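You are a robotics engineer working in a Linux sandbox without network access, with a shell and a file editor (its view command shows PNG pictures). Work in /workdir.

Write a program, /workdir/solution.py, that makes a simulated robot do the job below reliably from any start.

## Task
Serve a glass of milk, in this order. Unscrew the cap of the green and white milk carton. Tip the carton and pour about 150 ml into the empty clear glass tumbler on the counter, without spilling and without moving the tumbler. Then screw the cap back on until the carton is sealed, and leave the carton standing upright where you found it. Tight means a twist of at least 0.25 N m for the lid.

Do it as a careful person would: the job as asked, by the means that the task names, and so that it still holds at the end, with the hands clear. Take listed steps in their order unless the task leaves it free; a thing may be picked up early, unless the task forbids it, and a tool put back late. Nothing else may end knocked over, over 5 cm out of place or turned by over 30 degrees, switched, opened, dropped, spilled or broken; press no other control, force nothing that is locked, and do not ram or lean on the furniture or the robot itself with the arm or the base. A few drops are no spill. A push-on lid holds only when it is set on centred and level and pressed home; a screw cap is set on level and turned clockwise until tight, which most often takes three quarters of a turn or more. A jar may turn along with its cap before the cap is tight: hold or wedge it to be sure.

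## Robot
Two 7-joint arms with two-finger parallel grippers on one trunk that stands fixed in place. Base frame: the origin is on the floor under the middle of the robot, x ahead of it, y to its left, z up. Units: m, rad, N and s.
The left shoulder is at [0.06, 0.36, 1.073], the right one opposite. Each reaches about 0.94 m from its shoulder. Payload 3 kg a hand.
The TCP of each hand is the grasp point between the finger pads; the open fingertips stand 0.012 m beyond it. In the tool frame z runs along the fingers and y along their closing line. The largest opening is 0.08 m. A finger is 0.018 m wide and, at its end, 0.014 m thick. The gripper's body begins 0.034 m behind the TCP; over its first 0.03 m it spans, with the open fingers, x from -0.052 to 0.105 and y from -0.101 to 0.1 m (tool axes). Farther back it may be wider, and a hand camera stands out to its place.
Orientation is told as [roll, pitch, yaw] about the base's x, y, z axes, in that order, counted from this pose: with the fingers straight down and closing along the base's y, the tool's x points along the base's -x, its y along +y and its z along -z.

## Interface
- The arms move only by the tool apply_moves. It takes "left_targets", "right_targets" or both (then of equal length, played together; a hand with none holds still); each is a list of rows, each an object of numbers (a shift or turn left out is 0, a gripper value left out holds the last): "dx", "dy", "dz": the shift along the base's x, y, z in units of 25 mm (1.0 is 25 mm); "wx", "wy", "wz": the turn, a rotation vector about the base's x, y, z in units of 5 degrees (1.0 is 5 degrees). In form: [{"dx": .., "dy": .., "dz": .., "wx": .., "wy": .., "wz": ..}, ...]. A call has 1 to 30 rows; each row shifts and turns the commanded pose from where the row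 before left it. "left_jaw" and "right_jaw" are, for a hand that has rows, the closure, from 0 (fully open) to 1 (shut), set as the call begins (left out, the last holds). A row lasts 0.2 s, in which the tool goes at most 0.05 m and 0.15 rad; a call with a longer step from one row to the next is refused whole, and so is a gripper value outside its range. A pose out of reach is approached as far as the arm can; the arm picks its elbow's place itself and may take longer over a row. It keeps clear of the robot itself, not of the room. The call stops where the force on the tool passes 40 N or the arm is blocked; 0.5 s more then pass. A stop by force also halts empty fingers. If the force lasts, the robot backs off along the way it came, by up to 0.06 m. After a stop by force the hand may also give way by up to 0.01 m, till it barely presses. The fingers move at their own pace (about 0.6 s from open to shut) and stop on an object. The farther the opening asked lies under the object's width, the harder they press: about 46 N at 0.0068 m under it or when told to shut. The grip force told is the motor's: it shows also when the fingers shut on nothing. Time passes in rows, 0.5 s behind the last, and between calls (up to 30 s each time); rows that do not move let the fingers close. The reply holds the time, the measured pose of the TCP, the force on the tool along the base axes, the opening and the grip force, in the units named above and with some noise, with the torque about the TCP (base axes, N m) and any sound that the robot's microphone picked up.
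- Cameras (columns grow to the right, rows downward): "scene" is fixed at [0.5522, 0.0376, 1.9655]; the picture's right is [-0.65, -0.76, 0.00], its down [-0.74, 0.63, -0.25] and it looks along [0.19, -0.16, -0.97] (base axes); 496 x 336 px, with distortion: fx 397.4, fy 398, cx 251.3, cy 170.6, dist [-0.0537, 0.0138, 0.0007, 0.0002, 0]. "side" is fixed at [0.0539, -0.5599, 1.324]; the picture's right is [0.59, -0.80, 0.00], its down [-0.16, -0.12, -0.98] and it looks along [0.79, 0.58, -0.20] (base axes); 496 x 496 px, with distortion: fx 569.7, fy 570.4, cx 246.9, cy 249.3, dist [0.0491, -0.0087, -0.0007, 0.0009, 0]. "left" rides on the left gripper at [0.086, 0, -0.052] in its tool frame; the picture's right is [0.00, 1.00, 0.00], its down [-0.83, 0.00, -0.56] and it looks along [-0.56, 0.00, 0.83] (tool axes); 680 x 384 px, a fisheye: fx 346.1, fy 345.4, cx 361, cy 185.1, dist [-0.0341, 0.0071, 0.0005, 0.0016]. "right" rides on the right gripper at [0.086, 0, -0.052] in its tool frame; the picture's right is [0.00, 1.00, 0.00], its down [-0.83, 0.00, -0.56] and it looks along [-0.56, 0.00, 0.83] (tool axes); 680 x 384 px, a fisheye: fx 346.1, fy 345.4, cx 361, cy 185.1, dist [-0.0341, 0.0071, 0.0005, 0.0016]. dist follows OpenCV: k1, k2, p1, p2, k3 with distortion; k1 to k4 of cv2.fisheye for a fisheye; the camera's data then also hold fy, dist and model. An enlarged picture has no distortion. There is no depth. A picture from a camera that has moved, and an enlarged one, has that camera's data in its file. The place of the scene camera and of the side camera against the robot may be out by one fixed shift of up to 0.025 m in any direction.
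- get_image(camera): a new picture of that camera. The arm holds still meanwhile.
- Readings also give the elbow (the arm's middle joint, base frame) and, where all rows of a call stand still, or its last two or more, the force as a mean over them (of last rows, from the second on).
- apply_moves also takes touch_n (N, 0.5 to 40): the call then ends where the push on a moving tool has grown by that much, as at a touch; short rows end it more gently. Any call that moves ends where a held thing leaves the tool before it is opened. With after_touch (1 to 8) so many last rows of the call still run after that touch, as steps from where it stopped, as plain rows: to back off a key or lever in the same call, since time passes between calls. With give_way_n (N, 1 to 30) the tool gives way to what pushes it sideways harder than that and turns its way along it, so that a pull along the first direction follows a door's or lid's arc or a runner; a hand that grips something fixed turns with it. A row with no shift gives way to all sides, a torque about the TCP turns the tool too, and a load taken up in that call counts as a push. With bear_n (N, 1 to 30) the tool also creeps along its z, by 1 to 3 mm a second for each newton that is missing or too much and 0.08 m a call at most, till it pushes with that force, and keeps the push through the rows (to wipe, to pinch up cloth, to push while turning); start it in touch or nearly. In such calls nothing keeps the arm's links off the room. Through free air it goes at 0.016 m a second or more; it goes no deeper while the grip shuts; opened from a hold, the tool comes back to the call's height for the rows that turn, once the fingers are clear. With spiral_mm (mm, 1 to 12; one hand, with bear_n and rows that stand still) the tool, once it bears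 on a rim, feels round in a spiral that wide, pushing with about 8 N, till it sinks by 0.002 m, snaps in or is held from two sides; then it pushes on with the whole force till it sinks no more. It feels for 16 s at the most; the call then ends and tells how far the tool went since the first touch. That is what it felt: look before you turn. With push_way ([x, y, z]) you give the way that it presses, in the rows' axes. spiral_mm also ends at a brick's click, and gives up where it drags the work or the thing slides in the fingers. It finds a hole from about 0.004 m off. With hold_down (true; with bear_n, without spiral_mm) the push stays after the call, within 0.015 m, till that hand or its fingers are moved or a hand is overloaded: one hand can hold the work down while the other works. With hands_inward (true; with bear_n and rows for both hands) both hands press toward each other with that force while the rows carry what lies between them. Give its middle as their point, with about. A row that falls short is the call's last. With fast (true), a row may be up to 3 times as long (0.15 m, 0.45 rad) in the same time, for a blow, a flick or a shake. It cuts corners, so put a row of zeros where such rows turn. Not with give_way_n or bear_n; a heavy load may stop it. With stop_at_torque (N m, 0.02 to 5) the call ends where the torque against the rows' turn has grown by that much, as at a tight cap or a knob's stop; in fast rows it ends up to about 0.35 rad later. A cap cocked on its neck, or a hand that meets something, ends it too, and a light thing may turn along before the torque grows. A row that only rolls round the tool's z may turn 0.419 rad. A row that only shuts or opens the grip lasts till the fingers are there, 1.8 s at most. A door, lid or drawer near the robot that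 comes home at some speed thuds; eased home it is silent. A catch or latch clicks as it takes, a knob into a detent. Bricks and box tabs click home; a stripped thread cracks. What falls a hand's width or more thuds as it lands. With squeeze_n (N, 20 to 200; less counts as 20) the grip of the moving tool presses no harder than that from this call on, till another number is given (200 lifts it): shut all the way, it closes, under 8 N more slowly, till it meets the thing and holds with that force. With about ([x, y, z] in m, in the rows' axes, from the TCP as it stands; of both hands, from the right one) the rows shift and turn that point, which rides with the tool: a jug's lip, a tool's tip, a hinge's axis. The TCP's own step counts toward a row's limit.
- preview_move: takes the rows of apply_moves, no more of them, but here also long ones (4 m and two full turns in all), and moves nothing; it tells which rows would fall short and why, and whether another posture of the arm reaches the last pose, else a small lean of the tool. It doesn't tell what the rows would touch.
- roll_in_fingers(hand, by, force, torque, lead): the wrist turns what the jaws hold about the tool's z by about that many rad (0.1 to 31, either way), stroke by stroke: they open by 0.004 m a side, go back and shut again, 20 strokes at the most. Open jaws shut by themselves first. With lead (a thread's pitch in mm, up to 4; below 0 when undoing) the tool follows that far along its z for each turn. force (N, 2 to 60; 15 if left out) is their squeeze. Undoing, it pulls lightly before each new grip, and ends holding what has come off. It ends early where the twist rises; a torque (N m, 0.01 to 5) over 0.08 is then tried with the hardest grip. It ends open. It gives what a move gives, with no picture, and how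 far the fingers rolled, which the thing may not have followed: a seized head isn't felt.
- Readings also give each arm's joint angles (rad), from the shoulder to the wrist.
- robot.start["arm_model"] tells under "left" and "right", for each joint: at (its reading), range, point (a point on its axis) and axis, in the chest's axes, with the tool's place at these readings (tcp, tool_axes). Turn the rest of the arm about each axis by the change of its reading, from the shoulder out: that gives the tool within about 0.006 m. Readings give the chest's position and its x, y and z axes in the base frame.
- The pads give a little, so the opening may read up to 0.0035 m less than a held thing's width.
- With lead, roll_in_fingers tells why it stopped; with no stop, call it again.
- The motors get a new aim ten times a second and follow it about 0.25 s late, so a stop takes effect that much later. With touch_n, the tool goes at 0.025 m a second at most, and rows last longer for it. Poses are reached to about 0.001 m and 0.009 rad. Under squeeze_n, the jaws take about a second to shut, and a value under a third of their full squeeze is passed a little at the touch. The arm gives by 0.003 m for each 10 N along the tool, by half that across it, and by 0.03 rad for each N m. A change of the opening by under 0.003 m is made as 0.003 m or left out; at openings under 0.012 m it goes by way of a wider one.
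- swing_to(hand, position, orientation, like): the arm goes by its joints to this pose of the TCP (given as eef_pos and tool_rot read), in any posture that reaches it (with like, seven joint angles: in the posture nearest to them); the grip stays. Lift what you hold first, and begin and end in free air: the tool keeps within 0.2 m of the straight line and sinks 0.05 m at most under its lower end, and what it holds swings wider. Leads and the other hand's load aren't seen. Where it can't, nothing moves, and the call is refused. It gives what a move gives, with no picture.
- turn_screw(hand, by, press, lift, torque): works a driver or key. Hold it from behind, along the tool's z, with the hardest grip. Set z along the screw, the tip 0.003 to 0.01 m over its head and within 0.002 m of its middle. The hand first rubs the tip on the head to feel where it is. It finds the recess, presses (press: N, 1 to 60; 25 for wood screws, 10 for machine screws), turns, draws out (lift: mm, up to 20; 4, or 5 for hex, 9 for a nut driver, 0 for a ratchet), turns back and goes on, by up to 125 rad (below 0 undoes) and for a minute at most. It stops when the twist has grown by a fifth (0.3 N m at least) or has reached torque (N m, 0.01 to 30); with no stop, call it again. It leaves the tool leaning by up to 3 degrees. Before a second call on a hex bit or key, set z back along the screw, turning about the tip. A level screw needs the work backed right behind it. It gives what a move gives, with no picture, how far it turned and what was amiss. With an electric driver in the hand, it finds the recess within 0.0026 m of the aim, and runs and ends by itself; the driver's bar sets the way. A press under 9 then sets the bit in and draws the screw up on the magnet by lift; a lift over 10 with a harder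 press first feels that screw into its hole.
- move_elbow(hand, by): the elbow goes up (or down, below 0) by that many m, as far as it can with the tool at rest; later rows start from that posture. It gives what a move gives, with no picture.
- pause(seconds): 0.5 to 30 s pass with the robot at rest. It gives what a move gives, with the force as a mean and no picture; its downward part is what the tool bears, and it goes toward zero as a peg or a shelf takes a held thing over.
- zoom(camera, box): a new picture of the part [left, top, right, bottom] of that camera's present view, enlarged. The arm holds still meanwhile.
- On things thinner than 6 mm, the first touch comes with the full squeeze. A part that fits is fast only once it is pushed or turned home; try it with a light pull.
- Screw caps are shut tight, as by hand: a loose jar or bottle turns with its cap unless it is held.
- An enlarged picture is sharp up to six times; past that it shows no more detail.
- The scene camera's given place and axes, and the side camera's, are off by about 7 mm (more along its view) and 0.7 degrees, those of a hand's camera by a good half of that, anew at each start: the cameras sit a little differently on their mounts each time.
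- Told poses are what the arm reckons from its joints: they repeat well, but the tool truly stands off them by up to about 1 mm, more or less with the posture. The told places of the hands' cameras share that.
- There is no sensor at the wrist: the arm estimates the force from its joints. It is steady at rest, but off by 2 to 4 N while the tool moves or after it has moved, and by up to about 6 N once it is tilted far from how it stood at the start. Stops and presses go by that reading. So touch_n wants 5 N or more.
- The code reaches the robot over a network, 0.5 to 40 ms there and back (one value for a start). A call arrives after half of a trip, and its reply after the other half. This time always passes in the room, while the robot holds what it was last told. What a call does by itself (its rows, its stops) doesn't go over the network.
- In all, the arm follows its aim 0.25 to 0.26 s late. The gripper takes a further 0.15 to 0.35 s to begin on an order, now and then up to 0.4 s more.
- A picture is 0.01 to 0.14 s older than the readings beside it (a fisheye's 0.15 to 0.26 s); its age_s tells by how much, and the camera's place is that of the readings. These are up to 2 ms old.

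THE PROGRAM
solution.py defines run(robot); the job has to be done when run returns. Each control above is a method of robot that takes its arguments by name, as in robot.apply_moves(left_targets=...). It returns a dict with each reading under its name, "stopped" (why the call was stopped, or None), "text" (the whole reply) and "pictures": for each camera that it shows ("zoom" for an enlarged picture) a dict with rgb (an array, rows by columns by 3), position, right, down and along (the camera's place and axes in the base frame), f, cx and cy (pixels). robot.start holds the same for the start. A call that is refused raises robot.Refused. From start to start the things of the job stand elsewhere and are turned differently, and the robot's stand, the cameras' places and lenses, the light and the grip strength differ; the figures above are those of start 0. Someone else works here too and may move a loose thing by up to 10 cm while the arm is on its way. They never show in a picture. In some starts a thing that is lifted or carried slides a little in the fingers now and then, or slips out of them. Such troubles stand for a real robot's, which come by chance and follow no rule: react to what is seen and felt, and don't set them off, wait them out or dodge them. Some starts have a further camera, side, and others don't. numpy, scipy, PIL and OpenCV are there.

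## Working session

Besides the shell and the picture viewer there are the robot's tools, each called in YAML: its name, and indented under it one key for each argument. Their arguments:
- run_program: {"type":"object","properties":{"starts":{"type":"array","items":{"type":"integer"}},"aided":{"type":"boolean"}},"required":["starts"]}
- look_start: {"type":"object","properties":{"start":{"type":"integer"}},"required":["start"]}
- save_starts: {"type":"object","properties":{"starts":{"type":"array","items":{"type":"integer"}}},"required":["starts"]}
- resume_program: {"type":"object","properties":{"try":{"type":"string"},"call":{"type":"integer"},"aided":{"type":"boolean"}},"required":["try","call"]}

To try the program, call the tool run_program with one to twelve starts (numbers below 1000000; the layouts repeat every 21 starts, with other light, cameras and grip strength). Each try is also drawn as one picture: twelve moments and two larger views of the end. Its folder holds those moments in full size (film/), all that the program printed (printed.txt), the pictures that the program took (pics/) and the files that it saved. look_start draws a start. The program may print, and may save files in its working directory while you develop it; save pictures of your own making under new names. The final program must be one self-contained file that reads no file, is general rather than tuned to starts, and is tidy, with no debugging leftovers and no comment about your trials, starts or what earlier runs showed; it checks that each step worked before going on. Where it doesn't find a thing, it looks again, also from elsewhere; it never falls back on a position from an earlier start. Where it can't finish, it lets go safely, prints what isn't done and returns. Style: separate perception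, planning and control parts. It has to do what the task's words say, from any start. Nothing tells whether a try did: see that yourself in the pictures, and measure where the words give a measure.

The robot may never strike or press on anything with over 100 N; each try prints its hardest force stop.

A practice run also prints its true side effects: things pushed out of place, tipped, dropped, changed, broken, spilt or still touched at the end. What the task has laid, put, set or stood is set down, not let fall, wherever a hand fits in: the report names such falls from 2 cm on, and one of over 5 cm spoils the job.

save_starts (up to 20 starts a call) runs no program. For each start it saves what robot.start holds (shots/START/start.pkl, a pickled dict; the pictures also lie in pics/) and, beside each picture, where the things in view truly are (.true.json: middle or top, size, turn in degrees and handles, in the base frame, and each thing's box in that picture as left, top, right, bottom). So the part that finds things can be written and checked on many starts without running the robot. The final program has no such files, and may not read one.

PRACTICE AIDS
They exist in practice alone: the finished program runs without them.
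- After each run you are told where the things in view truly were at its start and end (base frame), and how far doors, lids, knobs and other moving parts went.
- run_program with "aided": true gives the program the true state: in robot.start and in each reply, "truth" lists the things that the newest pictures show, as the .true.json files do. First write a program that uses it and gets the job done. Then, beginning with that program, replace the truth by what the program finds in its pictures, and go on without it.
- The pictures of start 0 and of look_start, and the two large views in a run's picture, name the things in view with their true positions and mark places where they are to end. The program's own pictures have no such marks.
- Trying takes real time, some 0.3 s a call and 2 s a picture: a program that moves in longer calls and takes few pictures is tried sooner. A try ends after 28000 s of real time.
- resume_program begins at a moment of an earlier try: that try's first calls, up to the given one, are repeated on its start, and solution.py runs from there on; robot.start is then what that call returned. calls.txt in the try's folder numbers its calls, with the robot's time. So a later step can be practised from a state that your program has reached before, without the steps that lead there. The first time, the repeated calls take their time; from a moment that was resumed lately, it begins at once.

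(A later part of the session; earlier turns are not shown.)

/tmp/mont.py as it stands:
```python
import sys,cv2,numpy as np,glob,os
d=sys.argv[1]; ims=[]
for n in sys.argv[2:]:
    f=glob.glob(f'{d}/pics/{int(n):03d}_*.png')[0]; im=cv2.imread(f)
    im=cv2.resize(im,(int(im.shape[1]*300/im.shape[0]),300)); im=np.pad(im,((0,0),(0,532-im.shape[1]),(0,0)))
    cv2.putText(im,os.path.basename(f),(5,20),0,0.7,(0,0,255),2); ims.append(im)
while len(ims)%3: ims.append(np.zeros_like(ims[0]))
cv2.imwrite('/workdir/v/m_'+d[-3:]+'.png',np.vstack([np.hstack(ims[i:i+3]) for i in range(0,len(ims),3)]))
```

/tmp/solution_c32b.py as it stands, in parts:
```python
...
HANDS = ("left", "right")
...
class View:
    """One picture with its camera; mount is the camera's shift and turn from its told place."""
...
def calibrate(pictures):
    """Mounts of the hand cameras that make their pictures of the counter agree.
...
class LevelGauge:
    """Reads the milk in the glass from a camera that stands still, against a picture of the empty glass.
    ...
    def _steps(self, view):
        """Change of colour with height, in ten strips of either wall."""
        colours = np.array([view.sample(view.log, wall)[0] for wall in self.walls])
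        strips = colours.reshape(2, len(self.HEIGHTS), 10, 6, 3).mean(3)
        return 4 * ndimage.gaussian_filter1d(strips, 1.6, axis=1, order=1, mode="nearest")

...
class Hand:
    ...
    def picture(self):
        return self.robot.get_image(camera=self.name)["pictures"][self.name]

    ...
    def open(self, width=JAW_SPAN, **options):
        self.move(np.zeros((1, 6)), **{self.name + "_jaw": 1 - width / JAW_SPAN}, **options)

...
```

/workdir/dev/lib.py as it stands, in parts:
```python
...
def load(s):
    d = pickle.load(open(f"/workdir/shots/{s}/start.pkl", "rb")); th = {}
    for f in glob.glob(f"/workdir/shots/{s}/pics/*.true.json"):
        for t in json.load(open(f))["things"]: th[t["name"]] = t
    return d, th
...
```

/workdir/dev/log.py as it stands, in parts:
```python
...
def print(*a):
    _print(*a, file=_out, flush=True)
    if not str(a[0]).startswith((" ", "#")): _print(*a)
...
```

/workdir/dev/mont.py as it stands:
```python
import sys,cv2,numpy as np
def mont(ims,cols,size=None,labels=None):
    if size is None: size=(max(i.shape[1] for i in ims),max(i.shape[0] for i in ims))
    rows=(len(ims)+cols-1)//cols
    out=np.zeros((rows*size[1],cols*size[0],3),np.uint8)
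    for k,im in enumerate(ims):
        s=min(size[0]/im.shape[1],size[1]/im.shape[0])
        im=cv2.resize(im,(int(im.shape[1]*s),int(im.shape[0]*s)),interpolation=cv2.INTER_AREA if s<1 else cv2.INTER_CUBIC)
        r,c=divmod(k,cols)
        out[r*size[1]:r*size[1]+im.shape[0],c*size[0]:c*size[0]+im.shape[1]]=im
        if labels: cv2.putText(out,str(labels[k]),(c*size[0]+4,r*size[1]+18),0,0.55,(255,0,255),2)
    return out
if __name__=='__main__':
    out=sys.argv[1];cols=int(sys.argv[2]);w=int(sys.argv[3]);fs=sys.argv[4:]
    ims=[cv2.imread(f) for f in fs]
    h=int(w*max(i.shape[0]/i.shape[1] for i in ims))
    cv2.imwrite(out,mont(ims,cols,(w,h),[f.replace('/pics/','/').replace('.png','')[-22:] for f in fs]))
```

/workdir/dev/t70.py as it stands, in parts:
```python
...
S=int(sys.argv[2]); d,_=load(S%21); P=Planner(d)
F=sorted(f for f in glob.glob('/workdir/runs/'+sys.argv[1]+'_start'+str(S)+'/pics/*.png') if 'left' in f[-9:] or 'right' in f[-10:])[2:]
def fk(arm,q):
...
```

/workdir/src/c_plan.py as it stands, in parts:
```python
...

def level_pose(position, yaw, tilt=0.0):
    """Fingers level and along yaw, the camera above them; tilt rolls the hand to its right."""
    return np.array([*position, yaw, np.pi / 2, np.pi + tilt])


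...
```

View /workdir/v/m_262.png

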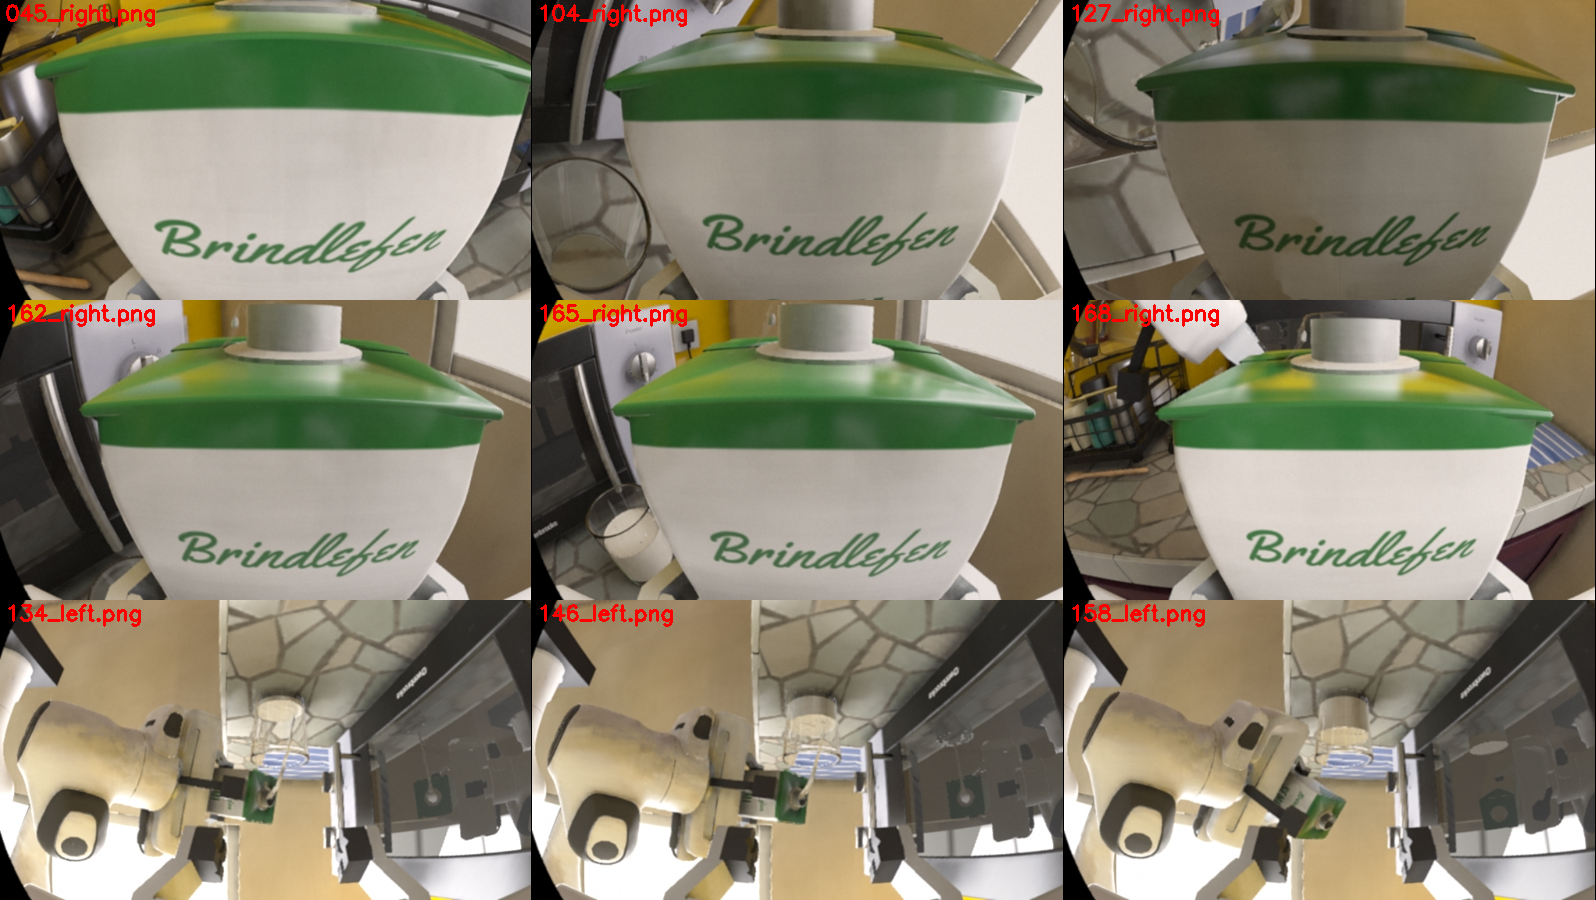

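```bash
cd /workdir/dev; cat > t73.py <<'P'
from lib import *
def meta(f): return json.load(open(f[:-4]+'.json'))
def pic(f):
    p=meta(f); p['rgb']=cv2.imread(f)[...,::-1]; return p
def profile(self,picture):
    steps = self._steps(View({**self.empty.picture, "rgb": picture["rgb"]}, self.empty.mount))
    new = np.minimum(np.linalg.norm(steps, axis=-1), np.linalg.norm(steps - self.before, axis=-1))
    new = np.maximum(new - 0.01, 0) / (new + 0.08)
    rows, strips = np.arange(len(self.HEIGHTS))[:, None], np.arange(10)
    lines = [np.broadcast_arrays(rows + slant * (strips - 4.5), strips) for slant in np.arange(-0.8, 0.81, 0.2)]
    near, far = (np.max([ndimage.map_coordinates(wall, line, order=1).mean(1) for line in lines], 0) for wall in new)
    return (near + ndimage.maximum_filter1d(far, 9)) / 2
R=sorted(r for n in ('031','034','036','037','039','042','045','046','051') for r in glob.glob(f'/workdir/runs/{n}_*'))[int(sys.argv[1])::2]; out={}
for r in R:
    try:
        F=sorted(f for f in glob.glob(r+'/pics/*.png') if 'left' in f[-9:] or 'right' in f[-10:])[2:]
        seq=None
        for h in HANDS:
            G=[f for f in F[10:] if h in f[-10:]]; pos=np.array([meta(f)['position'] for f in G])
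            for i in range(len(G)):
                same=[k for k in range(i,len(G)) if np.linalg.norm(pos[k]-pos[i])<.002]
                if len(same)>=12 and abs(meta(G[i])['along'][2])<.5 and pos[i][2]<1.12: seq=[G[k] for k in same]; hand=h; break
        if not seq: print(r,'no pour'); continue
        mounts,views,spots=calibrate([(f.split('_')[-1][:-4],pic(f)) for f in F[:10]])
        th=load(int(r.split('start')[1])%21)[1]['tumbler']; glass=np.array([*th['centre'][:2],.9])
        g=LevelGauge(View(pic(seq[3]),mounts[hand]),glass)
        out[os.path.basename(r)]=(np.array([profile(g,pic(f)) for f in seq[4:]]),seq)
    except Exception as e: print(r,repr(e))
pickle.dump(out,open(f'prof{sys.argv[1]}.pkl','wb'))
P
time (for k in 0 1; do OMP_NUM_THREADS=1 timeout 560 python t73.py $k & done; wait)
```

```text
/workdir/runs/042_start235 no pour
/workdir/runs/046_start250 no pour
real	6m44.954s
user	12m53.679s
sys	0m4.035s
```

```bash
cd /workdir/dev; cat > t74.py <<'P'
from lib import *
D={**pickle.load(open('prof0.pkl','rb')),**pickle.load(open('prof1.pkl','rb'))}; V=LevelGauge.VOLUMES
for r,(S,seq) in sorted(D.items()):
    most=0; o=[]
    for s in S:
        b=np.argmax(s*(V>6)*(V<most+65))
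        if s[b]>.35: most=max(most,V[b]); o.append(f'{V[b]:.0f}')
        elif o: o.append('?')
    n=len(S)-len(o)
    floor=S[-1][(V>6)&(V<16)].max(); surf=[s[V>22].max() for s in S[-9:]]
    print(r[:3],r[9:],'|',' '.join(o),f'| floor {floor:.2f} surf min {min(surf):.2f} pre>20 {S[:max(n,1)][:,(V>20)&(V<80)].max():.2f}')
P
OMP_NUM_THREADS=1 python t74.py
```

```text
031 42 | 7 9 20 32 48 62 78 91 107 115 130 137 154 | floor 0.20 surf min 0.51 pre>20 0.24
031 51 | 12 7 7 7 7 7 7 7 7 7 7 7 7 7 7 7 7 7 7 7 28 34 44 60 75 91 105 119 131 142 156 | floor 0.39 surf min 0.54 pre>20 0.34
031 53 | 7 12 18 25 35 51 69 91 99 121 128 135 151 | floor 0.13 surf min 0.60 pre>20 0.20
031 55 | 9 7 27 37 51 62 73 83 99 105 117 126 133 144 158 | floor 0.32 surf min 0.57 pre>20 0.19
031 56 | 7 23 30 34 50 67 82 91 107 117 128 138 153 | floor 0.18 surf min 0.69 pre>20 0.32
031 57 | 7 20 25 34 48 75 89 101 108 119 133 149 151 | floor 0.29 surf min 0.69 pre>20 0.28
031 58 | 14 9 20 28 39 51 67 80 98 107 117 131 140 147 | floor 0.20 surf min 0.63 pre>20 0.10
031 59 | 7 20 21 39 46 59 67 87 92 107 112 128 133 146 149 | floor 0.27 surf min 0.66 pre>20 0.12
031 60 | 7 7 23 39 46 64 80 89 107 114 121 131 146 149 | floor 0.35 surf min 0.68 pre>20 0.34
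031 61 | 7 7 21 34 44 60 71 87 98 105 110 121 128 138 147 153 | floor 0.29 surf min 0.50 pre>20 0.14
031 62 | 7 7 23 32 43 55 71 85 103 117 122 138 144 158 | floor 0.22 surf min 0.44 pre>20 0.17
034 64 | 7 7 21 27 41 73 78 91 103 119 128 138 154 | floor 0.24 surf min 0.39 pre>20 0.30
034 65 | 14 18 30 44 60 66 82 105 107 126 133 142 147 | floor 0.23 surf min 0.57 pre>20 0.36
034 66 | 7 7 21 34 51 60 75 94 108 114 126 133 149 151 | floor 0.42 surf min 0.61 pre>20 0.24
034 67 | 7 7 7 23 37 51 71 85 94 110 124 130 144 153 | floor 0.37 surf min 0.51 pre>20 0.19
034 68 | 7 7 23 35 46 55 75 91 99 112 121 130 140 149 156 | floor 0.17 surf min 0.48 pre>20 0.10
034 69 | 18 7 7 14 27 37 50 73 91 96 115 122 138 151 | floor 0.24 surf min 0.60 pre>20 0.22
034 70 | 7 7 14 27 34 46 66 75 92 101 108 126 138 144 156 | floor 0.22 surf min 0.51 pre>20 0.19
034 71 | 7 7 7 30 43 50 69 83 98 107 124 131 144 151 | floor 0.30 surf min 0.60 pre>20 0.17
034 72 | 7 7 9 23 32 43 62 75 91 105 114 133 137 154 | floor 0.25 surf min 0.62 pre>20 0.31
034 73 | 7 7 7 23 32 50 64 73 92 99 119 124 140 151 | floor 0.27 surf min 0.47 pre>20 0.15
034 75 | 12 7 16 32 43 62 76 91 107 121 135 146 | floor 0.16 surf min 0.64 pre>20 0.29
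034 77 | 7 11 28 34 48 60 75 85 96 112 122 128 137 147 154 | floor 0.33 surf min 0.69 pre>20 0.14
036 10018 | 7 9 27 39 51 62 78 89 98 114 121 128 140 146 156 | floor 0.29 surf min 0.47 pre>20 0.26
036 1009 | 7 7 7 23 35 53 66 78 94 108 119 131 142 156 | floor 0.26 surf min 0.39 pre>20 0.14
036 11019 | 32 12 7 23 32 44 62 71 87 103 114 124 133 144 156 | floor 0.25 surf min 0.64 pre>20 0.09
036 12020 | 7 7 23 32 51 64 82 89 105 115 128 140 146 151 | floor 0.30 surf min 0.62 pre>20 0.31
036 2010 | 53 12 20 18 34 48 60 78 89 101 112 122 135 146 151 | floor 0.21 surf min 0.68 pre>20 0.19
036 3011 | 7 25 34 50 60 78 89 99 114 122 128 137 149 153 | floor 0.24 surf min 0.66 pre>20 0.24
036 4012 | 7 11 21 32 44 59 71 85 103 112 128 137 156 | floor 0.30 surf min 0.42 pre>20 0.28
036 5013 | 7 7 21 34 39 55 80 92 108 117 131 140 160 | floor 0.13 surf min 0.62 pre>20 0.29
036 6014 | 7 18 30 44 53 64 80 91 99 112 121 130 138 149 153 | floor 0.24 surf min 0.52 pre>20 0.25
036 7015 | 7 12 28 37 51 64 80 89 99 114 124 130 138 147 158 | floor 0.27 surf min 0.45 pre>20 0.27
036 8016 | 16 16 28 39 51 67 78 92 105 115 130 137 149 154 | floor 0.22 surf min 0.61 pre>20 0.21
036 9017 | 57 7 20 28 41 53 66 85 96 108 117 128 138 151 156 | floor 0.34 surf min 0.64 pre>20 0.18
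037 200 | 7 7 32 41 57 71 87 99 110 124 138 144 | floor 0.47 surf min 0.60 pre>20 0.30
037 201 | 7 14 30 37 53 60 75 89 99 107 119 128 137 149 151 | floor 0.18 surf min 0.72 pre>20 0.30
037 202 | 7 12 21 28 41 50 66 83 92 105 115 124 135 146 154 | floor 0.15 surf min 0.66 pre>20 0.11
037 203 | 9 7 7 23 34 50 66 82 96 107 121 131 142 153 | floor 0.19 surf min 0.70 pre>20 0.13
037 204 | 7 7 21 32 44 51 73 91 107 119 128 142 151 | floor 0.24 surf min 0.59 pre>20 0.30
037 205 | 16 7 12 25 41 53 62 82 101 112 124 137 142 154 | floor 0.12 surf min 0.60 pre>20 0.08
037 206 | 18 9 7 32 43 59 73 82 103 112 126 135 147 153 | floor 0.28 surf min 0.61 pre>20 0.14
037 207 | 64 7 16 23 35 43 59 76 92 107 119 130 142 149 | floor 0.28 surf min 0.68 pre>20 0.25
037 208 | 7 16 25 34 48 62 76 89 98 107 115 130 137 144 151 | floor 0.21 surf min 0.54 pre>20 0.23
037 209 | 7 7 12 25 39 51 67 82 98 108 122 137 149 158 | floor 0.24 surf min 0.50 pre>20 0.18
037 210 | 7 7 20 28 43 53 67 78 91 107 114 130 138 149 | floor 0.23 surf min 0.48 pre>20 0.13
037 212 | 53 7 21 28 41 53 66 91 96 110 130 133 147 | floor 0.35 surf min 0.62 pre>20 0.26
039 213 | 9 14 18 28 39 55 71 89 98 112 128 137 149 | floor 0.30 surf min 0.67 pre>20 0.14
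039 214 | 7 7 7 25 34 46 59 71 89 103 114 126 135 151 | floor 0.19 surf min 0.45 pre>20 0.20
039 215 | 9 7 20 30 39 53 66 83 105 110 126 135 147 154 | floor 0.27 surf min 0.45 pre>20 0.20
039 216 | 7 7 20 28 37 60 69 87 96 108 115 133 144 151 | floor 0.29 surf min 0.61 pre>20 0.07
039 217 | 7 7 20 30 39 53 69 83 98 110 119 130 144 153 | floor 0.31 surf min 0.45 pre>20 0.13
039 218 | 7 7 30 41 53 73 85 96 114 121 131 144 156 | floor 0.28 surf min 0.60 pre>20 0.18
039 219 | 7 9 9 27 39 51 67 80 92 101 115 122 135 146 153 | floor 0.32 surf min 0.54 pre>20 0.12
039 220 | 7 7 16 28 41 57 69 89 103 121 131 142 154 | floor 0.16 surf min 0.39 pre>20 0.25
039 221 | 7 21 25 35 51 67 78 94 105 114 128 142 149 | floor 0.26 surf min 0.65 pre>20 0.28
039 222 | 53 7 21 28 46 53 76 89 99 112 124 138 151 | floor 0.14 surf min 0.61 pre>20 0.08
039 223 | 7 23 30 41 48 53 76 92 107 121 133 144 156 | floor 0.25 surf min 0.58 pre>20 0.11
039 224 | 9 7 27 30 43 60 76 89 105 122 126 144 149 | floor 0.41 surf min 0.60 pre>20 0.26
042 225 | 14 7 18 25 35 67 71 85 94 110 115 130 133 146 151 | floor 0.15 surf min 0.66 pre>20 0.16
042 226 | 7 9 16 28 34 51 76 89 103 114 126 138 151 | floor 0.26 surf min 0.61 pre>20 0.10
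042 227 | 7 12 23 37 48 64 78 92 105 115 126 140 151 | floor 0.24 surf min 0.69 pre>20 0.30
042 228 | 55 7 11 21 32 43 59 75 94 103 117 131 142 146 | floor 0.19 surf min 0.67 pre>20 0.06
042 229 | 7 7 14 25 46 55 76 92 101 121 135 149 | floor 0.28 surf min 0.54 pre>20 0.34
042 230 | 7 18 30 41 57 69 89 99 114 126 140 154 | floor 0.30 surf min 0.42 pre>20 0.33
042 231 | 7 9 20 28 37 51 66 83 96 107 122 130 142 151 | floor 0.21 surf min 0.52 pre>20 0.15
042 232 | 7 9 20 27 46 60 69 89 101 110 122 133 142 154 | floor 0.18 surf min 0.44 pre>20 0.25
042 233 | 12 7 14 21 32 50 78 94 103 117 124 137 140 156 | floor 0.18 surf min 0.68 pre>20 0.29
042 234 | 18 7 12 21 37 46 59 75 98 105 124 133 149 | floor 0.22 surf min 0.59 pre>20 0.08
042 236 | 7 9 23 28 43 55 69 87 101 112 124 135 146 156 | floor 0.24 surf min 0.47 pre>20 0.23
045 235 | 7 7 16 35 44 57 73 85 98 110 122 131 142 153 | floor 0.22 surf min 0.56 pre>20 0.15
045 237 | 20 20 28 35 51 67 78 94 105 119 126 138 151 | floor 0.31 surf min 0.70 pre>20 0.36
045 238 | 9 7 7 23 34 46 64 80 96 108 122 131 142 154 | floor 0.17 surf min 0.44 pre>20 0.16
045 239 | 7 7 23 35 51 69 83 92 103 122 130 135 151 156 | floor 0.29 surf min 0.52 pre>20 0.20
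045 240 | 7 11 27 34 59 71 83 96 110 124 128 144 154 | floor 0.37 surf min 0.64 pre>20 0.32
045 241 | 7 7 23 35 51 69 87 101 110 121 137 146 154 | floor 0.25 surf min 0.47 pre>20 0.25
045 242 | 9 7 14 25 39 55 66 87 96 115 121 140 147 | floor 0.28 surf min 0.61 pre>20 0.23
045 243 | 7 7 7 35 50 62 76 89 103 112 126 133 151 149 | floor 0.31 surf min 0.64 pre>20 0.28
045 244 | 16 11 18 30 44 51 67 87 107 119 128 140 156 | floor 0.21 surf min 0.63 pre>20 0.14
045 245 | 7 7 21 30 43 60 75 91 107 119 124 144 153 | floor 0.22 surf min 0.69 pre>20 0.08
045 246 | 57 7 20 32 37 53 67 82 98 112 126 135 149 | floor 0.33 surf min 0.67 pre>20 0.06
045 247 | 11 11 28 32 53 78 87 94 105 114 124 135 142 153 | floor 0.30 surf min 0.69 pre>20 0.29
046 248 | 11 7 23 27 35 50 64 75 94 103 115 126 138 149 | floor 0.35 surf min 0.70 pre>20 0.22
046 249 | 21 16 14 21 30 44 62 78 94 107 119 126 142 149 | floor 0.21 surf min 0.64 pre>20 0.20
046 251 | 7 23 34 44 55 71 85 98 108 115 126 140 151 | floor 0.30 surf min 0.52 pre>20 0.35
046 252 | 7 7 14 27 41 55 71 83 99 115 122 137 149 153 | floor 0.22 surf min 0.51 pre>20 0.13
046 253 | 7 7 18 30 41 59 71 85 99 114 121 137 146 156 | floor 0.21 surf min 0.45 pre>20 0.22
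046 254 | 7 11 23 32 44 64 76 91 103 112 122 135 138 154 | floor 0.16 surf min 0.59 pre>20 0.34
046 255 | 12 7 16 30 39 53 67 78 101 105 121 128 140 153 | floor 0.18 surf min 0.66 pre>20 0.13
046 256 | 28 7 20 28 41 55 67 85 99 107 119 133 142 153 | floor 0.18 surf min 0.52 pre>20 0.13
046 257 | 7 7 18 28 43 62 69 85 99 110 124 133 140 154 | floor 0.22 surf min 0.45 pre>20 0.18
046 258 | 18 14 27 43 55 62 80 91 105 117 126 137 153 158 | floor 0.23 surf min 0.70 pre>20 0.29
046 259 | 7 7 23 30 43 55 75 89 101 114 128 138 154 | floor 0.32 surf min 0.45 pre>20 0.26
051 260 | 7 16 25 35 48 67 80 98 105 121 128 144 149 | floor 0.32 surf min 0.63 pre>20 0.28
051 261 | 7 7 20 32 44 60 76 89 99 110 126 133 142 160 | floor 0.38 surf min 0.54 pre>20 0.28
051 262 | 7 7 25 39 53 62 82 92 105 7 7 142 156 167 | floor 0.42 surf min 0.44 pre>20 0.23
051 263 | 7 16 23 37 57 66 80 98 107 124 130 144 154 | floor 0.22 surf min 0.59 pre>20 0.18
051 264 | 16 16 25 37 51 62 83 91 103 112 124 137 146 151 | floor 0.19 surf min 0.66 pre>20 0.28
051 265 | 7 20 25 37 39 60 82 92 107 115 124 137 147 158 | floor 0.24 surf min 0.57 pre>20 0.23
051 266 | 7 9 20 30 46 62 76 92 99 110 128 135 146 153 | floor 0.17 surf min 0.67 pre>20 0.24
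051 267 | 46 7 18 23 32 46 60 66 87 98 110 122 130 140 151 | floor 0.15 surf min 0.67 pre>20 0.18
051 268 | 7 11 20 34 44 62 80 89 105 119 133 146 | floor 0.19 surf min 0.63 pre>20 0.26
051 269 | 14 21 34 44 59 67 83 96 110 117 128 140 151 | floor 0.26 surf min 0.72 pre>20 0.31
051 270 | 7 12 23 39 46 59 73 83 96 105 121 131 142 147 | floor 0.16 surf min 0.61 pre>20 0.35
051 271 | 7 18 27 39 57 75 87 105 112 128 140 151 | floor 0.28 surf min 0.48 pre>20 0.32
```

```bash
cd /workdir/dev; cat > t75.py <<'P'
from lib import *
D={**pickle.load(open('prof0.pkl','rb')),**pickle.load(open('prof1.pkl','rb'))}; V=LevelGauge.VOLUMES
for thr in (6,16,20,25):
    M=[]; ch=[]
    for r,(S,seq) in sorted(D.items()):
        most=0; L=[]; old=[]
        for s in S:
            p=s*(V>6)*(V<most+65); up=p*(V>thr); b=np.argmax(up if up.max()>.35 else p)
            if s[b]>.35:
                most=max(most,V[b]); L.append(round(V[b])); old.append(round(V[np.argmax(p)]))
                if V[b]>45 and len(L)>3:
                    lo=(up*(V<V[b]-18)).max(); hi=(up*(V>V[b]+18)).max(); M.append((s[b]-lo,s[b]-hi,r,V[b],V[np.argmax(up*(V<V[b]-18))]))
        if np.abs(np.array(L)-old).max()>16: ch.append((r,L))
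    print('thr',thr,'low margins',[(round(m[0],2),m[2][9:],round(m[3]),round(m[4])) for m in sorted(M)[:7]],'\n  high',[(round(m[1],2),m[2][9:],round(m[3])) for m in sorted(M,key=lambda m:m[1])[:6]])
    if thr==20:
        for c in ch: print('    ',*c)
P
OMP_NUM_THREADS=1 python t75.py 2>&1 | sed 's/np.float64//g'
```

```text
thr 6 low margins [(np.float32(0.05), '262', 92, 7), (np.float32(0.07), '4012', 103, 7), (np.float32(0.07), '262', 105, 7), (np.float32(0.08), '262', 62, 7), (np.float32(0.08), '4012', 128, 7), (np.float32(0.08), '1009', 108, 7), (np.float32(0.08), '230', 126, 7)] 
  high [(np.float32(0.07), '204', 51), (np.float32(0.09), '223', 53), (np.float32(0.1), '65', 107), (np.float32(0.11), '65', 82), (np.float32(0.11), '259', 138), (np.float32(0.12), '65', 66)]
thr 16 low margins [(np.float32(0.12), '254', 64, 44), (np.float32(0.13), '239', 69, 50), (np.float32(0.13), '64', 73, 53), (np.float32(0.15), '4012', 128, 34), (np.float32(0.16), '55', 51, 32), (np.float32(0.18), '1009', 66, 46), (np.float32(0.19), '263', 57, 37)] 
  high [(np.float32(0.07), '204', 51), (np.float32(0.09), '223', 53), (np.float32(0.1), '65', 107), (np.float32(0.11), '65', 82), (np.float32(0.11), '259', 138), (np.float32(0.12), '65', 66)]
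thr 20 low margins [(np.float32(0.12), '254', 64, 44), (np.float32(0.13), '239', 69, 50), (np.float32(0.13), '64', 73, 53), (np.float32(0.15), '4012', 128, 34), (np.float32(0.16), '55', 51, 32), (np.float32(0.18), '1009', 66, 46), (np.float32(0.19), '263', 57, 37)] 
  high [(np.float32(0.07), '204', 51), (np.float32(0.09), '223', 53), (np.float32(0.1), '65', 107), (np.float32(0.11), '65', 82), (np.float32(0.11), '259', 138), (np.float32(0.12), '65', 66)]
     031_start53 [34, 21, 21, 25, 35, 51, 69, 91, 99, 121, 128, 135, 151]
     031_start55 [37, 21, 27, 37, 51, 62, 73, 83, 99, 105, 117, 126, 133, 144, 158]
     034_start68 [35, 21, 23, 35, 46, 55, 75, 91, 99, 112, 121, 130, 140, 149, 156]
     034_start75 [21, 30, 21, 32, 43, 62, 76, 91, 107, 121, 135, 146]
     036_start10018 [27, 21, 27, 39, 51, 62, 78, 89, 98, 114, 121, 128, 140, 146, 156]
     036_start7015 [34, 21, 28, 37, 51, 64, 80, 89, 99, 114, 124, 130, 138, 147, 158]
     037_start201 [30, 21, 30, 37, 53, 60, 75, 89, 99, 107, 119, 128, 137, 149, 151]
     037_start202 [25, 21, 21, 28, 41, 50, 66, 83, 92, 105, 115, 124, 135, 146, 154]
     037_start204 [21, 25, 21, 32, 44, 51, 73, 91, 107, 119, 128, 142, 151]
     037_start206 [21, 27, 21, 32, 43, 59, 73, 82, 103, 112, 126, 135, 147, 153]
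     037_start208 [51, 21, 25, 34, 48, 62, 76, 89, 98, 107, 115, 130, 137, 144, 151]
     039_start214 [7, 25, 7, 25, 34, 46, 59, 71, 89, 103, 114, 126, 135, 151]
     042_start225 [21, 32, 21, 25, 35, 67, 71, 85, 94, 110, 115, 130, 133, 146, 151]
     042_start228 [55, 92, 21, 21, 32, 43, 59, 75, 94, 103, 117, 131, 142, 146]
     042_start233 [21, 71, 21, 21, 32, 50, 78, 94, 103, 117, 124, 137, 140, 156]
     042_start236 [35, 21, 23, 28, 43, 55, 69, 87, 101, 112, 124, 135, 146, 156]
     045_start235 [27, 21, 21, 35, 44, 57, 73, 85, 98, 110, 122, 131, 142, 153]
     045_start243 [50, 21, 21, 35, 50, 62, 76, 89, 103, 112, 126, 133, 151, 149]
     051_start261 [25, 21, 21, 32, 44, 60, 76, 89, 99, 110, 126, 133, 142, 160]
     051_start262 [7, 21, 25, 39, 53, 62, 82, 92, 105, 117, 128, 142, 156, 167]
     051_start270 [41, 21, 23, 39, 46, 59, 73, 83, 96, 105, 121, 131, 142, 147]
thr 25 low margins [(np.float32(0.12), '254', 64, 44), (np.float32(0.13), '239', 69, 50), (np.float32(0.13), '64', 73, 53), (np.float32(0.15), '4012', 128, 34), (np.float32(0.16), '55', 51, 32), (np.float32(0.18), '1009', 66, 46), (np.float32(0.19), '263', 57, 37)] 
  high [(np.float32(0.07), '204', 51), (np.float32(0.09), '223', 53), (np.float32(0.1), '65', 107), (np.float32(0.11), '65', 82), (np.float32(0.11), '259', 138), (np.float32(0.12), '65', 66)]
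```

```bash
cd /workdir; wc -l src/*.py solution.py; cmp solution.py /tmp/solution_c32b.py && echo same; grep -n "class LevelGauge" -A 120 src/b_see.py
```

```text
   134 src/a_head.py
   460 src/b_see.py
   483 src/c_plan.py
   117 src/d_move.py
   480 src/e_job.py
  1674 solution.py
  3348 total
same
426:class LevelGauge:
427-    """Reads the milk in the glass from a camera that stands still, against a picture of the empty glass.
428-
429-    The surface draws a line at the same height on the near and on the far wall.
430-    """
431-
432-    STEP = 0.0005
433-    HEIGHTS = np.arange(0.002, 0.082, STEP)
434-    VOLUMES = GLASS_ML_PER_M * (HEIGHTS - GLASS_FLOOR)
435-    CLEAR = 0.35
436-
437-    def __init__(self, empty, glass):
438-        foot = find_rim(empty, glass)[0]
439-        self.walls = [np.array([facing_arc(foot + h * UP, milk_radius(h), empty, *span, 10).reshape(-1, 3)
440-                                for h in self.HEIGHTS]) for span in ((-55, 55), (125, 235))]
441-        self.empty, self.before = empty, self._steps(empty)
442-
443-    def _steps(self, view):
444-        """Change of colour with height, in ten strips of either wall."""
445-        colours = np.array([view.sample(view.log, wall)[0] for wall in self.walls])
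446-        strips = colours.reshape(2, len(self.HEIGHTS), 10, 6, 3).mean(3)
447-        return 4 * ndimage.gaussian_filter1d(strips, 1.6, axis=1, order=1, mode="nearest")
448-
449-    def read(self, picture, most):
450-        """The milk (ml) up to the most that is possible, and how clear its lines are (0 to 1)."""
451-        steps = self._steps(View({**self.empty.picture, "rgb": picture["rgb"]}, self.empty.mount))
452-        new = np.minimum(np.linalg.norm(steps, axis=-1), np.linalg.norm(steps - self.before, axis=-1))
453-        new = np.maximum(new - 0.01, 0) / (new + 0.08)
454-        rows, strips = np.arange(len(self.HEIGHTS))[:, None], np.arange(10)
455-        lines = [np.broadcast_arrays(rows + slant * (strips - 4.5), strips) for slant in np.arange(-0.8, 0.81, 0.2)]
456-        near, far = (np.max([ndimage.map_coordinates(wall, line, order=1).mean(1) for line in lines], 0)
457-                     for wall in new)
458-        score = (near + ndimage.maximum_filter1d(far, 9)) / 2
459-        best = np.argmax(score * (self.VOLUMES > 6) * (self.VOLUMES < most))
460-        return self.VOLUMES[best], score[best]
```

```bash
cd /workdir; grep -n "gauge\|Gauge\|Flow\|flow" src/*.py dev/log.py dev/mock.py | head -80; cat dev/t74.py; cat dev/t75.py
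```

```text
src/b_see.py:426:class LevelGauge:
src/e_job.py:440:            gauge = LevelGauge(self.helper.view(), self.scene.glass)
src/e_job.py:442:                left = self.tip(gauge, pose_at, left)
src/e_job.py:445:                level, clearness = gauge.read(self.helper.picture(), self.milk + 65)
src/e_job.py:446:                self.milk = level if clearness > gauge.CLEAR else self.milk
src/e_job.py:456:    def tip(self, gauge, pose_at, left):
src/e_job.py:464:            level, clearness = gauge.read(self.helper.picture(), max([self.milk, *levels]) + 65)
src/e_job.py:465:            if clearness > gauge.CLEAR or len(levels) >= 3:
src/e_job.py:466:                self.milk = level if clearness > gauge.CLEAR else self.milk + RISE_ML
dev/log.py:71:_hook(LevelGauge, "read", lambda r, w, p, most: f"{r[0]:.0f} ml q={r[1]:.2f} tilt {np.degrees(abs(_J[0].holder.aim[5] - np.pi)):.1f} age {p.get('age_s')} Fz {_J[0].holder.read('contact_force')[2]}")
dev/mock.py:107:    new=dict(View=V,GripWatch=W,LevelGauge=G,calibrate=lambda p:({h:0 for h in HANDS},[],M.sc.bare),find_carton=lambda v:([*M.sc.carton[:2],wrapped(M.sc.carton_yaw,np.pi/2)],.6),find_glass=glass,glass_seen_at=seen,
from lib import *
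D={**pickle.load(open('prof0.pkl','rb')),**pickle.load(open('prof1.pkl','rb'))}; V=LevelGauge.VOLUMES
for r,(S,seq) in sorted(D.items()):
    most=0; o=[]
    for s in S:
        b=np.argmax(s*(V>6)*(V<most+65))
        if s[b]>.35: most=max(most,V[b]); o.append(f'{V[b]:.0f}')
        elif o: o.append('?')
    n=len(S)-len(o)
    floor=S[-1][(V>6)&(V<16)].max(); surf=[s[V>22].max() for s in S[-9:]]
    print(r[:3],r[9:],'|',' '.join(o),f'| floor {floor:.2f} surf min {min(surf):.2f} pre>20 {S[:max(n,1)][:,(V>20)&(V<80)].max():.2f}')
from lib import *
D={**pickle.load(open('prof0.pkl','rb')),**pickle.load(open('prof1.pkl','rb'))}; V=LevelGauge.VOLUMES
for thr in (6,16,20,25):
    M=[]; ch=[]
    for r,(S,seq) in sorted(D.items()):
        most=0; L=[]; old=[]
        for s in S:
            p=s*(V>6)*(V<most+65); up=p*(V>thr); b=np.argmax(up if up.max()>.35 else p)
            if s[b]>.35:
                most=max(most,V[b]); L.append(round(V[b])); old.append(round(V[np.argmax(p)]))
                if V[b]>45 and len(L)>3:
                    lo=(up*(V<V[b]-18)).max(); hi=(up*(V>V[b]+18)).max(); M.append((s[b]-lo,s[b]-hi,r,V[b],V[np.argmax(up*(V<V[b]-18))]))
        if np.abs(np.array(L)-old).max()>16: ch.append((r,L))
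    print('thr',thr,'low margins',[(round(m[0],2),m[2][9:],round(m[3]),round(m[4])) for m in sorted(M)[:7]],'\n  high',[(round(m[1],2),m[2][9:],round(m[3])) for m in sorted(M,key=lambda m:m[1])[:6]])
    if thr==20:
        for c in ch: print('    ',*c)
```

```bash
cd /workdir; cat src/e_job.py | sed -n 400,480p; sed -n 1,134p src/a_head.py; sed -n 85,125p dev/mock.py
```

```text
        if not self.sealed:
            raise Trouble("the cap does not take the thread")

    # The pour.

    def pour(self):
        for again in (False, True):
            if self.milk > LEAST_ML:
                return
            self.hold_carton()
            posture = self.holder.read("joint angles")
            way = self.planner.pouring(self.holder.name, self.scene, self.holder.aim, posture, self.plan.neck)
            if way.cost >= BLOCKED:
                raise Trouble("the glass is out of reach")
            views = [self.helper.view_from(pose) for pose in way.watch[1:]]
            if not glass_seen_at(views, self.scene.glass):
                raise Trouble("the glass is not seen in its place")
            self.visit_glass(way, None if again else find_rim(views[1], self.scene.glass))
            self.helper.go(way.watch[1])
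            self.helper.rest()
        if self.milk <= LEAST_ML:
            raise Trouble(f"the glass has got {self.milk:.0f} ml")

    def visit_glass(self, way, rim):
        """Brings the carton to the glass, pours if the rim has stayed as it was seen, and comes back."""
        for reached in (1, 2):
            self.carry(way.approach[reached])
            if rim:
                foot, quality = find_rim(self.helper.view(), self.scene.glass)
                if quality < 0.7 * rim[1] or np.linalg.norm(foot - rim[0]) > 0.005:
                    break
        else:
            self.fill_glass(lambda tilt: pour_pose(self.holder.name, self.scene.glass, way.yaw, tilt, self.plan.neck))
        self.carry(way.approach[reached - 1::-1])

    def fill_glass(self, pose_at):
        holder, left = self.holder, FULLEST_ML
        tilt = lambda: abs(holder.aim[5] - np.pi)
        try:
            self.carry([pose_at(angle) for angle in np.radians([18, 36])])
            gauge = LevelGauge(self.helper.view(), self.scene.glass)
            for _ in range(3):
                left = self.tip(gauge, pose_at, left)
                holder.go(pose_at(max(tilt() - np.radians(30), np.radians(36))))
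                holder.call("pause", seconds=1.0)
                level, clearness = gauge.read(self.helper.picture(), self.milk + 65)
                self.milk = level if clearness > gauge.CLEAR else self.milk
                if self.milk > WANTED_ML - 12 or left <= EMPTIEST_ML:
                    break
                left += 60
        finally:
            holder.go([pose_at(angle) for angle in np.linspace(tilt(), 0, 4)[1:]], spin=0.5)
        self.check_grip()
        if self.milk > MOST_ML:
            print("Too much milk was poured.")

    def tip(self, gauge, pose_at, left):
        """Tilts on, step by step, till the milk is about to reach its mark; left is what the carton holds at a tilt."""
        times, levels = [], []
        for step in itertools.count():
            if left <= EMPTIEST_ML or self.milk >= WANTED_ML:
                return left
            left -= 25 if self.milk < 60 else 10
            self.holder.go(pose_at(tilt_holding(left)))
            level, clearness = gauge.read(self.helper.picture(), max([self.milk, *levels]) + 65)
            if clearness > gauge.CLEAR or len(levels) >= 3:
                self.milk = level if clearness > gauge.CLEAR else self.milk + RISE_ML
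                times.append(self.readings["clock"])
                levels.append(self.milk)
            elif step % 3 == 2:
                self.check_grip()
            if len(levels) >= 3:
                rate, level = np.polyfit(np.array(times[-4:]) - times[-1], levels[-4:], 1)
                spare = (WANTED_ML - level) / max(rate, 5.0) - STOP_DELAY
                if spare < 0.75:
                    time.sleep(max(spare, 0.0))
                    return left


def run(robot):
    Job(robot).serve()
"""Serve a glass of milk with two arms.

One hand (the holder) takes the carton by its sides and keeps it to the end.  The other
(the helper) unscrews the cap, sets it on the counter, watches the level in the glass
through its camera while the holder pours, and screws the cap on again.

A pose is [x, y, z, yaw, pitch, spin]: from fingers straight down, the tool is pitched
forward, then turned about the vertical, and spun about its own z.
"""
import contextlib
import itertools
import time
import warnings
from dataclasses import dataclass, replace

import cv2
import numpy as np
from scipy import ndimage, optimize
from scipy.spatial.transform import Rotation

# The things of the job (m, ml, N, N m).
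COUNTER_Z = 0.900
WORKTOP = (0.56, -0.50), (1.04, 0.50)   # corners of the region within reach that is searched
EDGE_BAND = 0.007           # width of the bright band along the counter's front
FREE_DEPTH = 0.165          # strip along the counter's front that no handle or knob reaches
APPLIANCE_DEPTH = 0.215     # from the counter's front to the appliances on it
APPLIANCE_TOP = 1.20
CARTON_SIDE = 0.068
CARTON_ROUNDING = 0.003
CARTON_HEIGHT = 0.2215
CARTON_SQUEEZE = 40.0       # carries it when full, and does not dent its card
SHOULDER_HEIGHT = 0.219
NECK_HEIGHT = 0.233
NECK_RADIUS = 0.0107
FLANGE_DROP = 0.011         # from the neck's top down to the rim of the white flange
FLANGE_RADIUS = 0.0155
CAP_TOP = 0.236
CAP_SKIRT = 0.008           # from the neck's top down to the rim of the shut cap
CAP_HEIGHT = 0.011
CAP_RADIUS = 0.013
THREAD_PITCH_MM = 3.0
GLASS_HEIGHT = 0.092
GLASS_RADIUS = 0.040
GLASS_FLOOR = 0.0115
GLASS_ML_PER_M = 3550.0     # milk that the glass takes for its level to rise
RIM_HEIGHT = 0.091
RIM_RADIUS = 0.0387
WANTED_ML = 150.0
SEALED_TORQUE = 0.25

# The robot.
HANDS = ("left", "right")
SIDE = {"left": 1.0, "right": -1.0}
OTHER = {"left": "right", "right": "left"}
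JAW_SPAN = 0.080
FULL_SQUEEZE = 200.0
EYE_IN_TOOL = np.array([0.086, 0.0, -0.052])
EYE_LEAN = np.radians(34.1)
FINGERS_DOWN = np.diag([-1.0, 1.0, -1.0])
UP = np.array([0.0, 0.0, 1.0])


class Trouble(Exception):
    """A step that could not be done."""


class Missing(Trouble):
    """A thing is not found, even from other points of view."""


class Slipped(Trouble):
    """A held thing has left the fingers of a hand, or sits too badly in them to go on."""

    def __init__(self, hand):
        super().__init__(f"what the {hand} hand held has slipped")
        self.hand = hand


# ----------------------------------------------------------------------------- geometry

def unit(v):
    return v / np.linalg.norm(v, axis=-1, keepdims=True)


def heading(angle):
    angle = np.asarray(angle, float)
    return np.stack([np.cos(angle), np.sin(angle), np.zeros_like(angle)], -1)


def wrapped(angle, period=2 * np.pi):
    return (angle + period / 2) % period - period / 2


def turn(vector):
    return Rotation.from_rotvec(vector).as_matrix()


def turn_between(start, end):
    return Rotation.from_matrix(end @ np.swapaxes(start, -1, -2)).as_rotvec()


def nearest_rotation(matrix):
    u, _, vt = np.linalg.svd(matrix)
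    return u @ vt


def pose_axes(pose):
    pose = np.asarray(pose, float)
    angles = pose[..., 3:].reshape(-1, 3) * [1, -1, -1]
    return (Rotation.from_euler("ZYZ", angles).as_matrix() @ FINGERS_DOWN).reshape(pose.shape[:-1] + (3, 3))


def in_base(pose, points):
    """Base-frame places of tool-frame points, for any number of poses."""
    pose = np.asarray(pose, float)
    return pose[..., None, :3] + np.atleast_2d(points) @ np.swapaxes(pose_axes(pose), -1, -2)


def shifted(pose, by):
    return np.asarray(pose, float) + np.concatenate([by, np.zeros(3)])


def circle(centre, radius, count=48):
    return np.asarray(centre, float) + radius * heading(np.arange(count) * 2 * np.pi / count)


def between(waypoints, steps):
    """Poses along the legs of a path (or of a batch of paths), without its first pose."""
    waypoints = np.asarray(waypoints, float)
    share = np.arange(1, steps + 1)[:, None] / steps
    legs = waypoints[..., :-1, None, :] + share * np.diff(waypoints, axis=-2)[..., None, :]
    return legs.reshape(waypoints.shape[:-2] + (-1, 6))


    class V:
        def __init__(s,p,m=None): s.position=M.p.get(p)
    class W:
        def __init__(s,*a): s.slide=np.zeros(4)
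        def learn(s,p): pass
        def update(s,p):
            if M.fire('slide'): s.slide=np.array([-.004,.001,.1,0])
            return 0.2 if M.fire('slip') else .9
    class G:
        CLEAR=.35
        def __init__(s,*a): pass
        def read(s,p,most): return max(M.milk,13),.6 if M.milk>10 else .1
    def unmoved(*a):
        if M.fire('move'): M.sc.carton=M.sc.carton+[0,.05,0]; return False
        return True
    def glass(*a,**k): return M.sc.glass.copy(),2.
    def seen(v,foot):
        if M.fire('glass'): M.sc.glass=M.sc.glass+[0,-.05,0]
        return np.linalg.norm(foot-M.sc.glass)<.01
    def cap(v,guess,reach):
        if M.fire('capmove'): M.cap=M.cap+[.03,.05,0]
        return M.cap if M.cap is not None and np.abs(M.cap-guess).max()<reach else None
    new=dict(View=V,GripWatch=W,LevelGauge=G,calibrate=lambda p:({h:0 for h in HANDS},[],M.sc.bare),find_carton=lambda v:([*M.sc.carton[:2],wrapped(M.sc.carton_yaw,np.pi/2)],.6),find_glass=glass,glass_seen_at=seen,
        find_edge=lambda *a:M.sc.edge,carton_unmoved=unmoved,carton_seen_at=lambda *a:True,find_spout=lambda v,gs,c:(gs,.7),find_cap=cap,find_rim=lambda v,gl:(gl,.1 if M.fire('rim') else .6))
    g.update(new); vars(lib).update(new)
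    time.sleep=lambda t:None
    run(M); print(start,events,f't={M.t:.0f} calls {M.n} milk {M.milk:.0f} thread {M.thread:.0f} held {M.holder} off {np.round(M.sc.carton-M.home[0],3)[:2]} {M.sc.carton_yaw-M.home[1]:.2f} left {M.events}\n     ',M.worst,flush=True)
if __name__=='__main__':
    if sys.argv[1]=='ev':
        for ev in ([('move','reach',1)],[('slip','hold_carton',0)],[('slip','sight',1)],[('slip','visit',1)],[('slip','tip',0)],[('slip','close_carton/sight',0)],[('slip','put_back',1)],[('slide','sight',1),('slide','visit',1)],
                   [('drop','park',2)],[('drop','fetch',4)],[('capmove','fetch',0)],[('miss','start',0)]*2,[('glass','pour',0)],[('rim','visit',1)]): play(int(sys.argv[2]),ev)
    else:
        for s in sys.argv[1:]: play(int(s))
```

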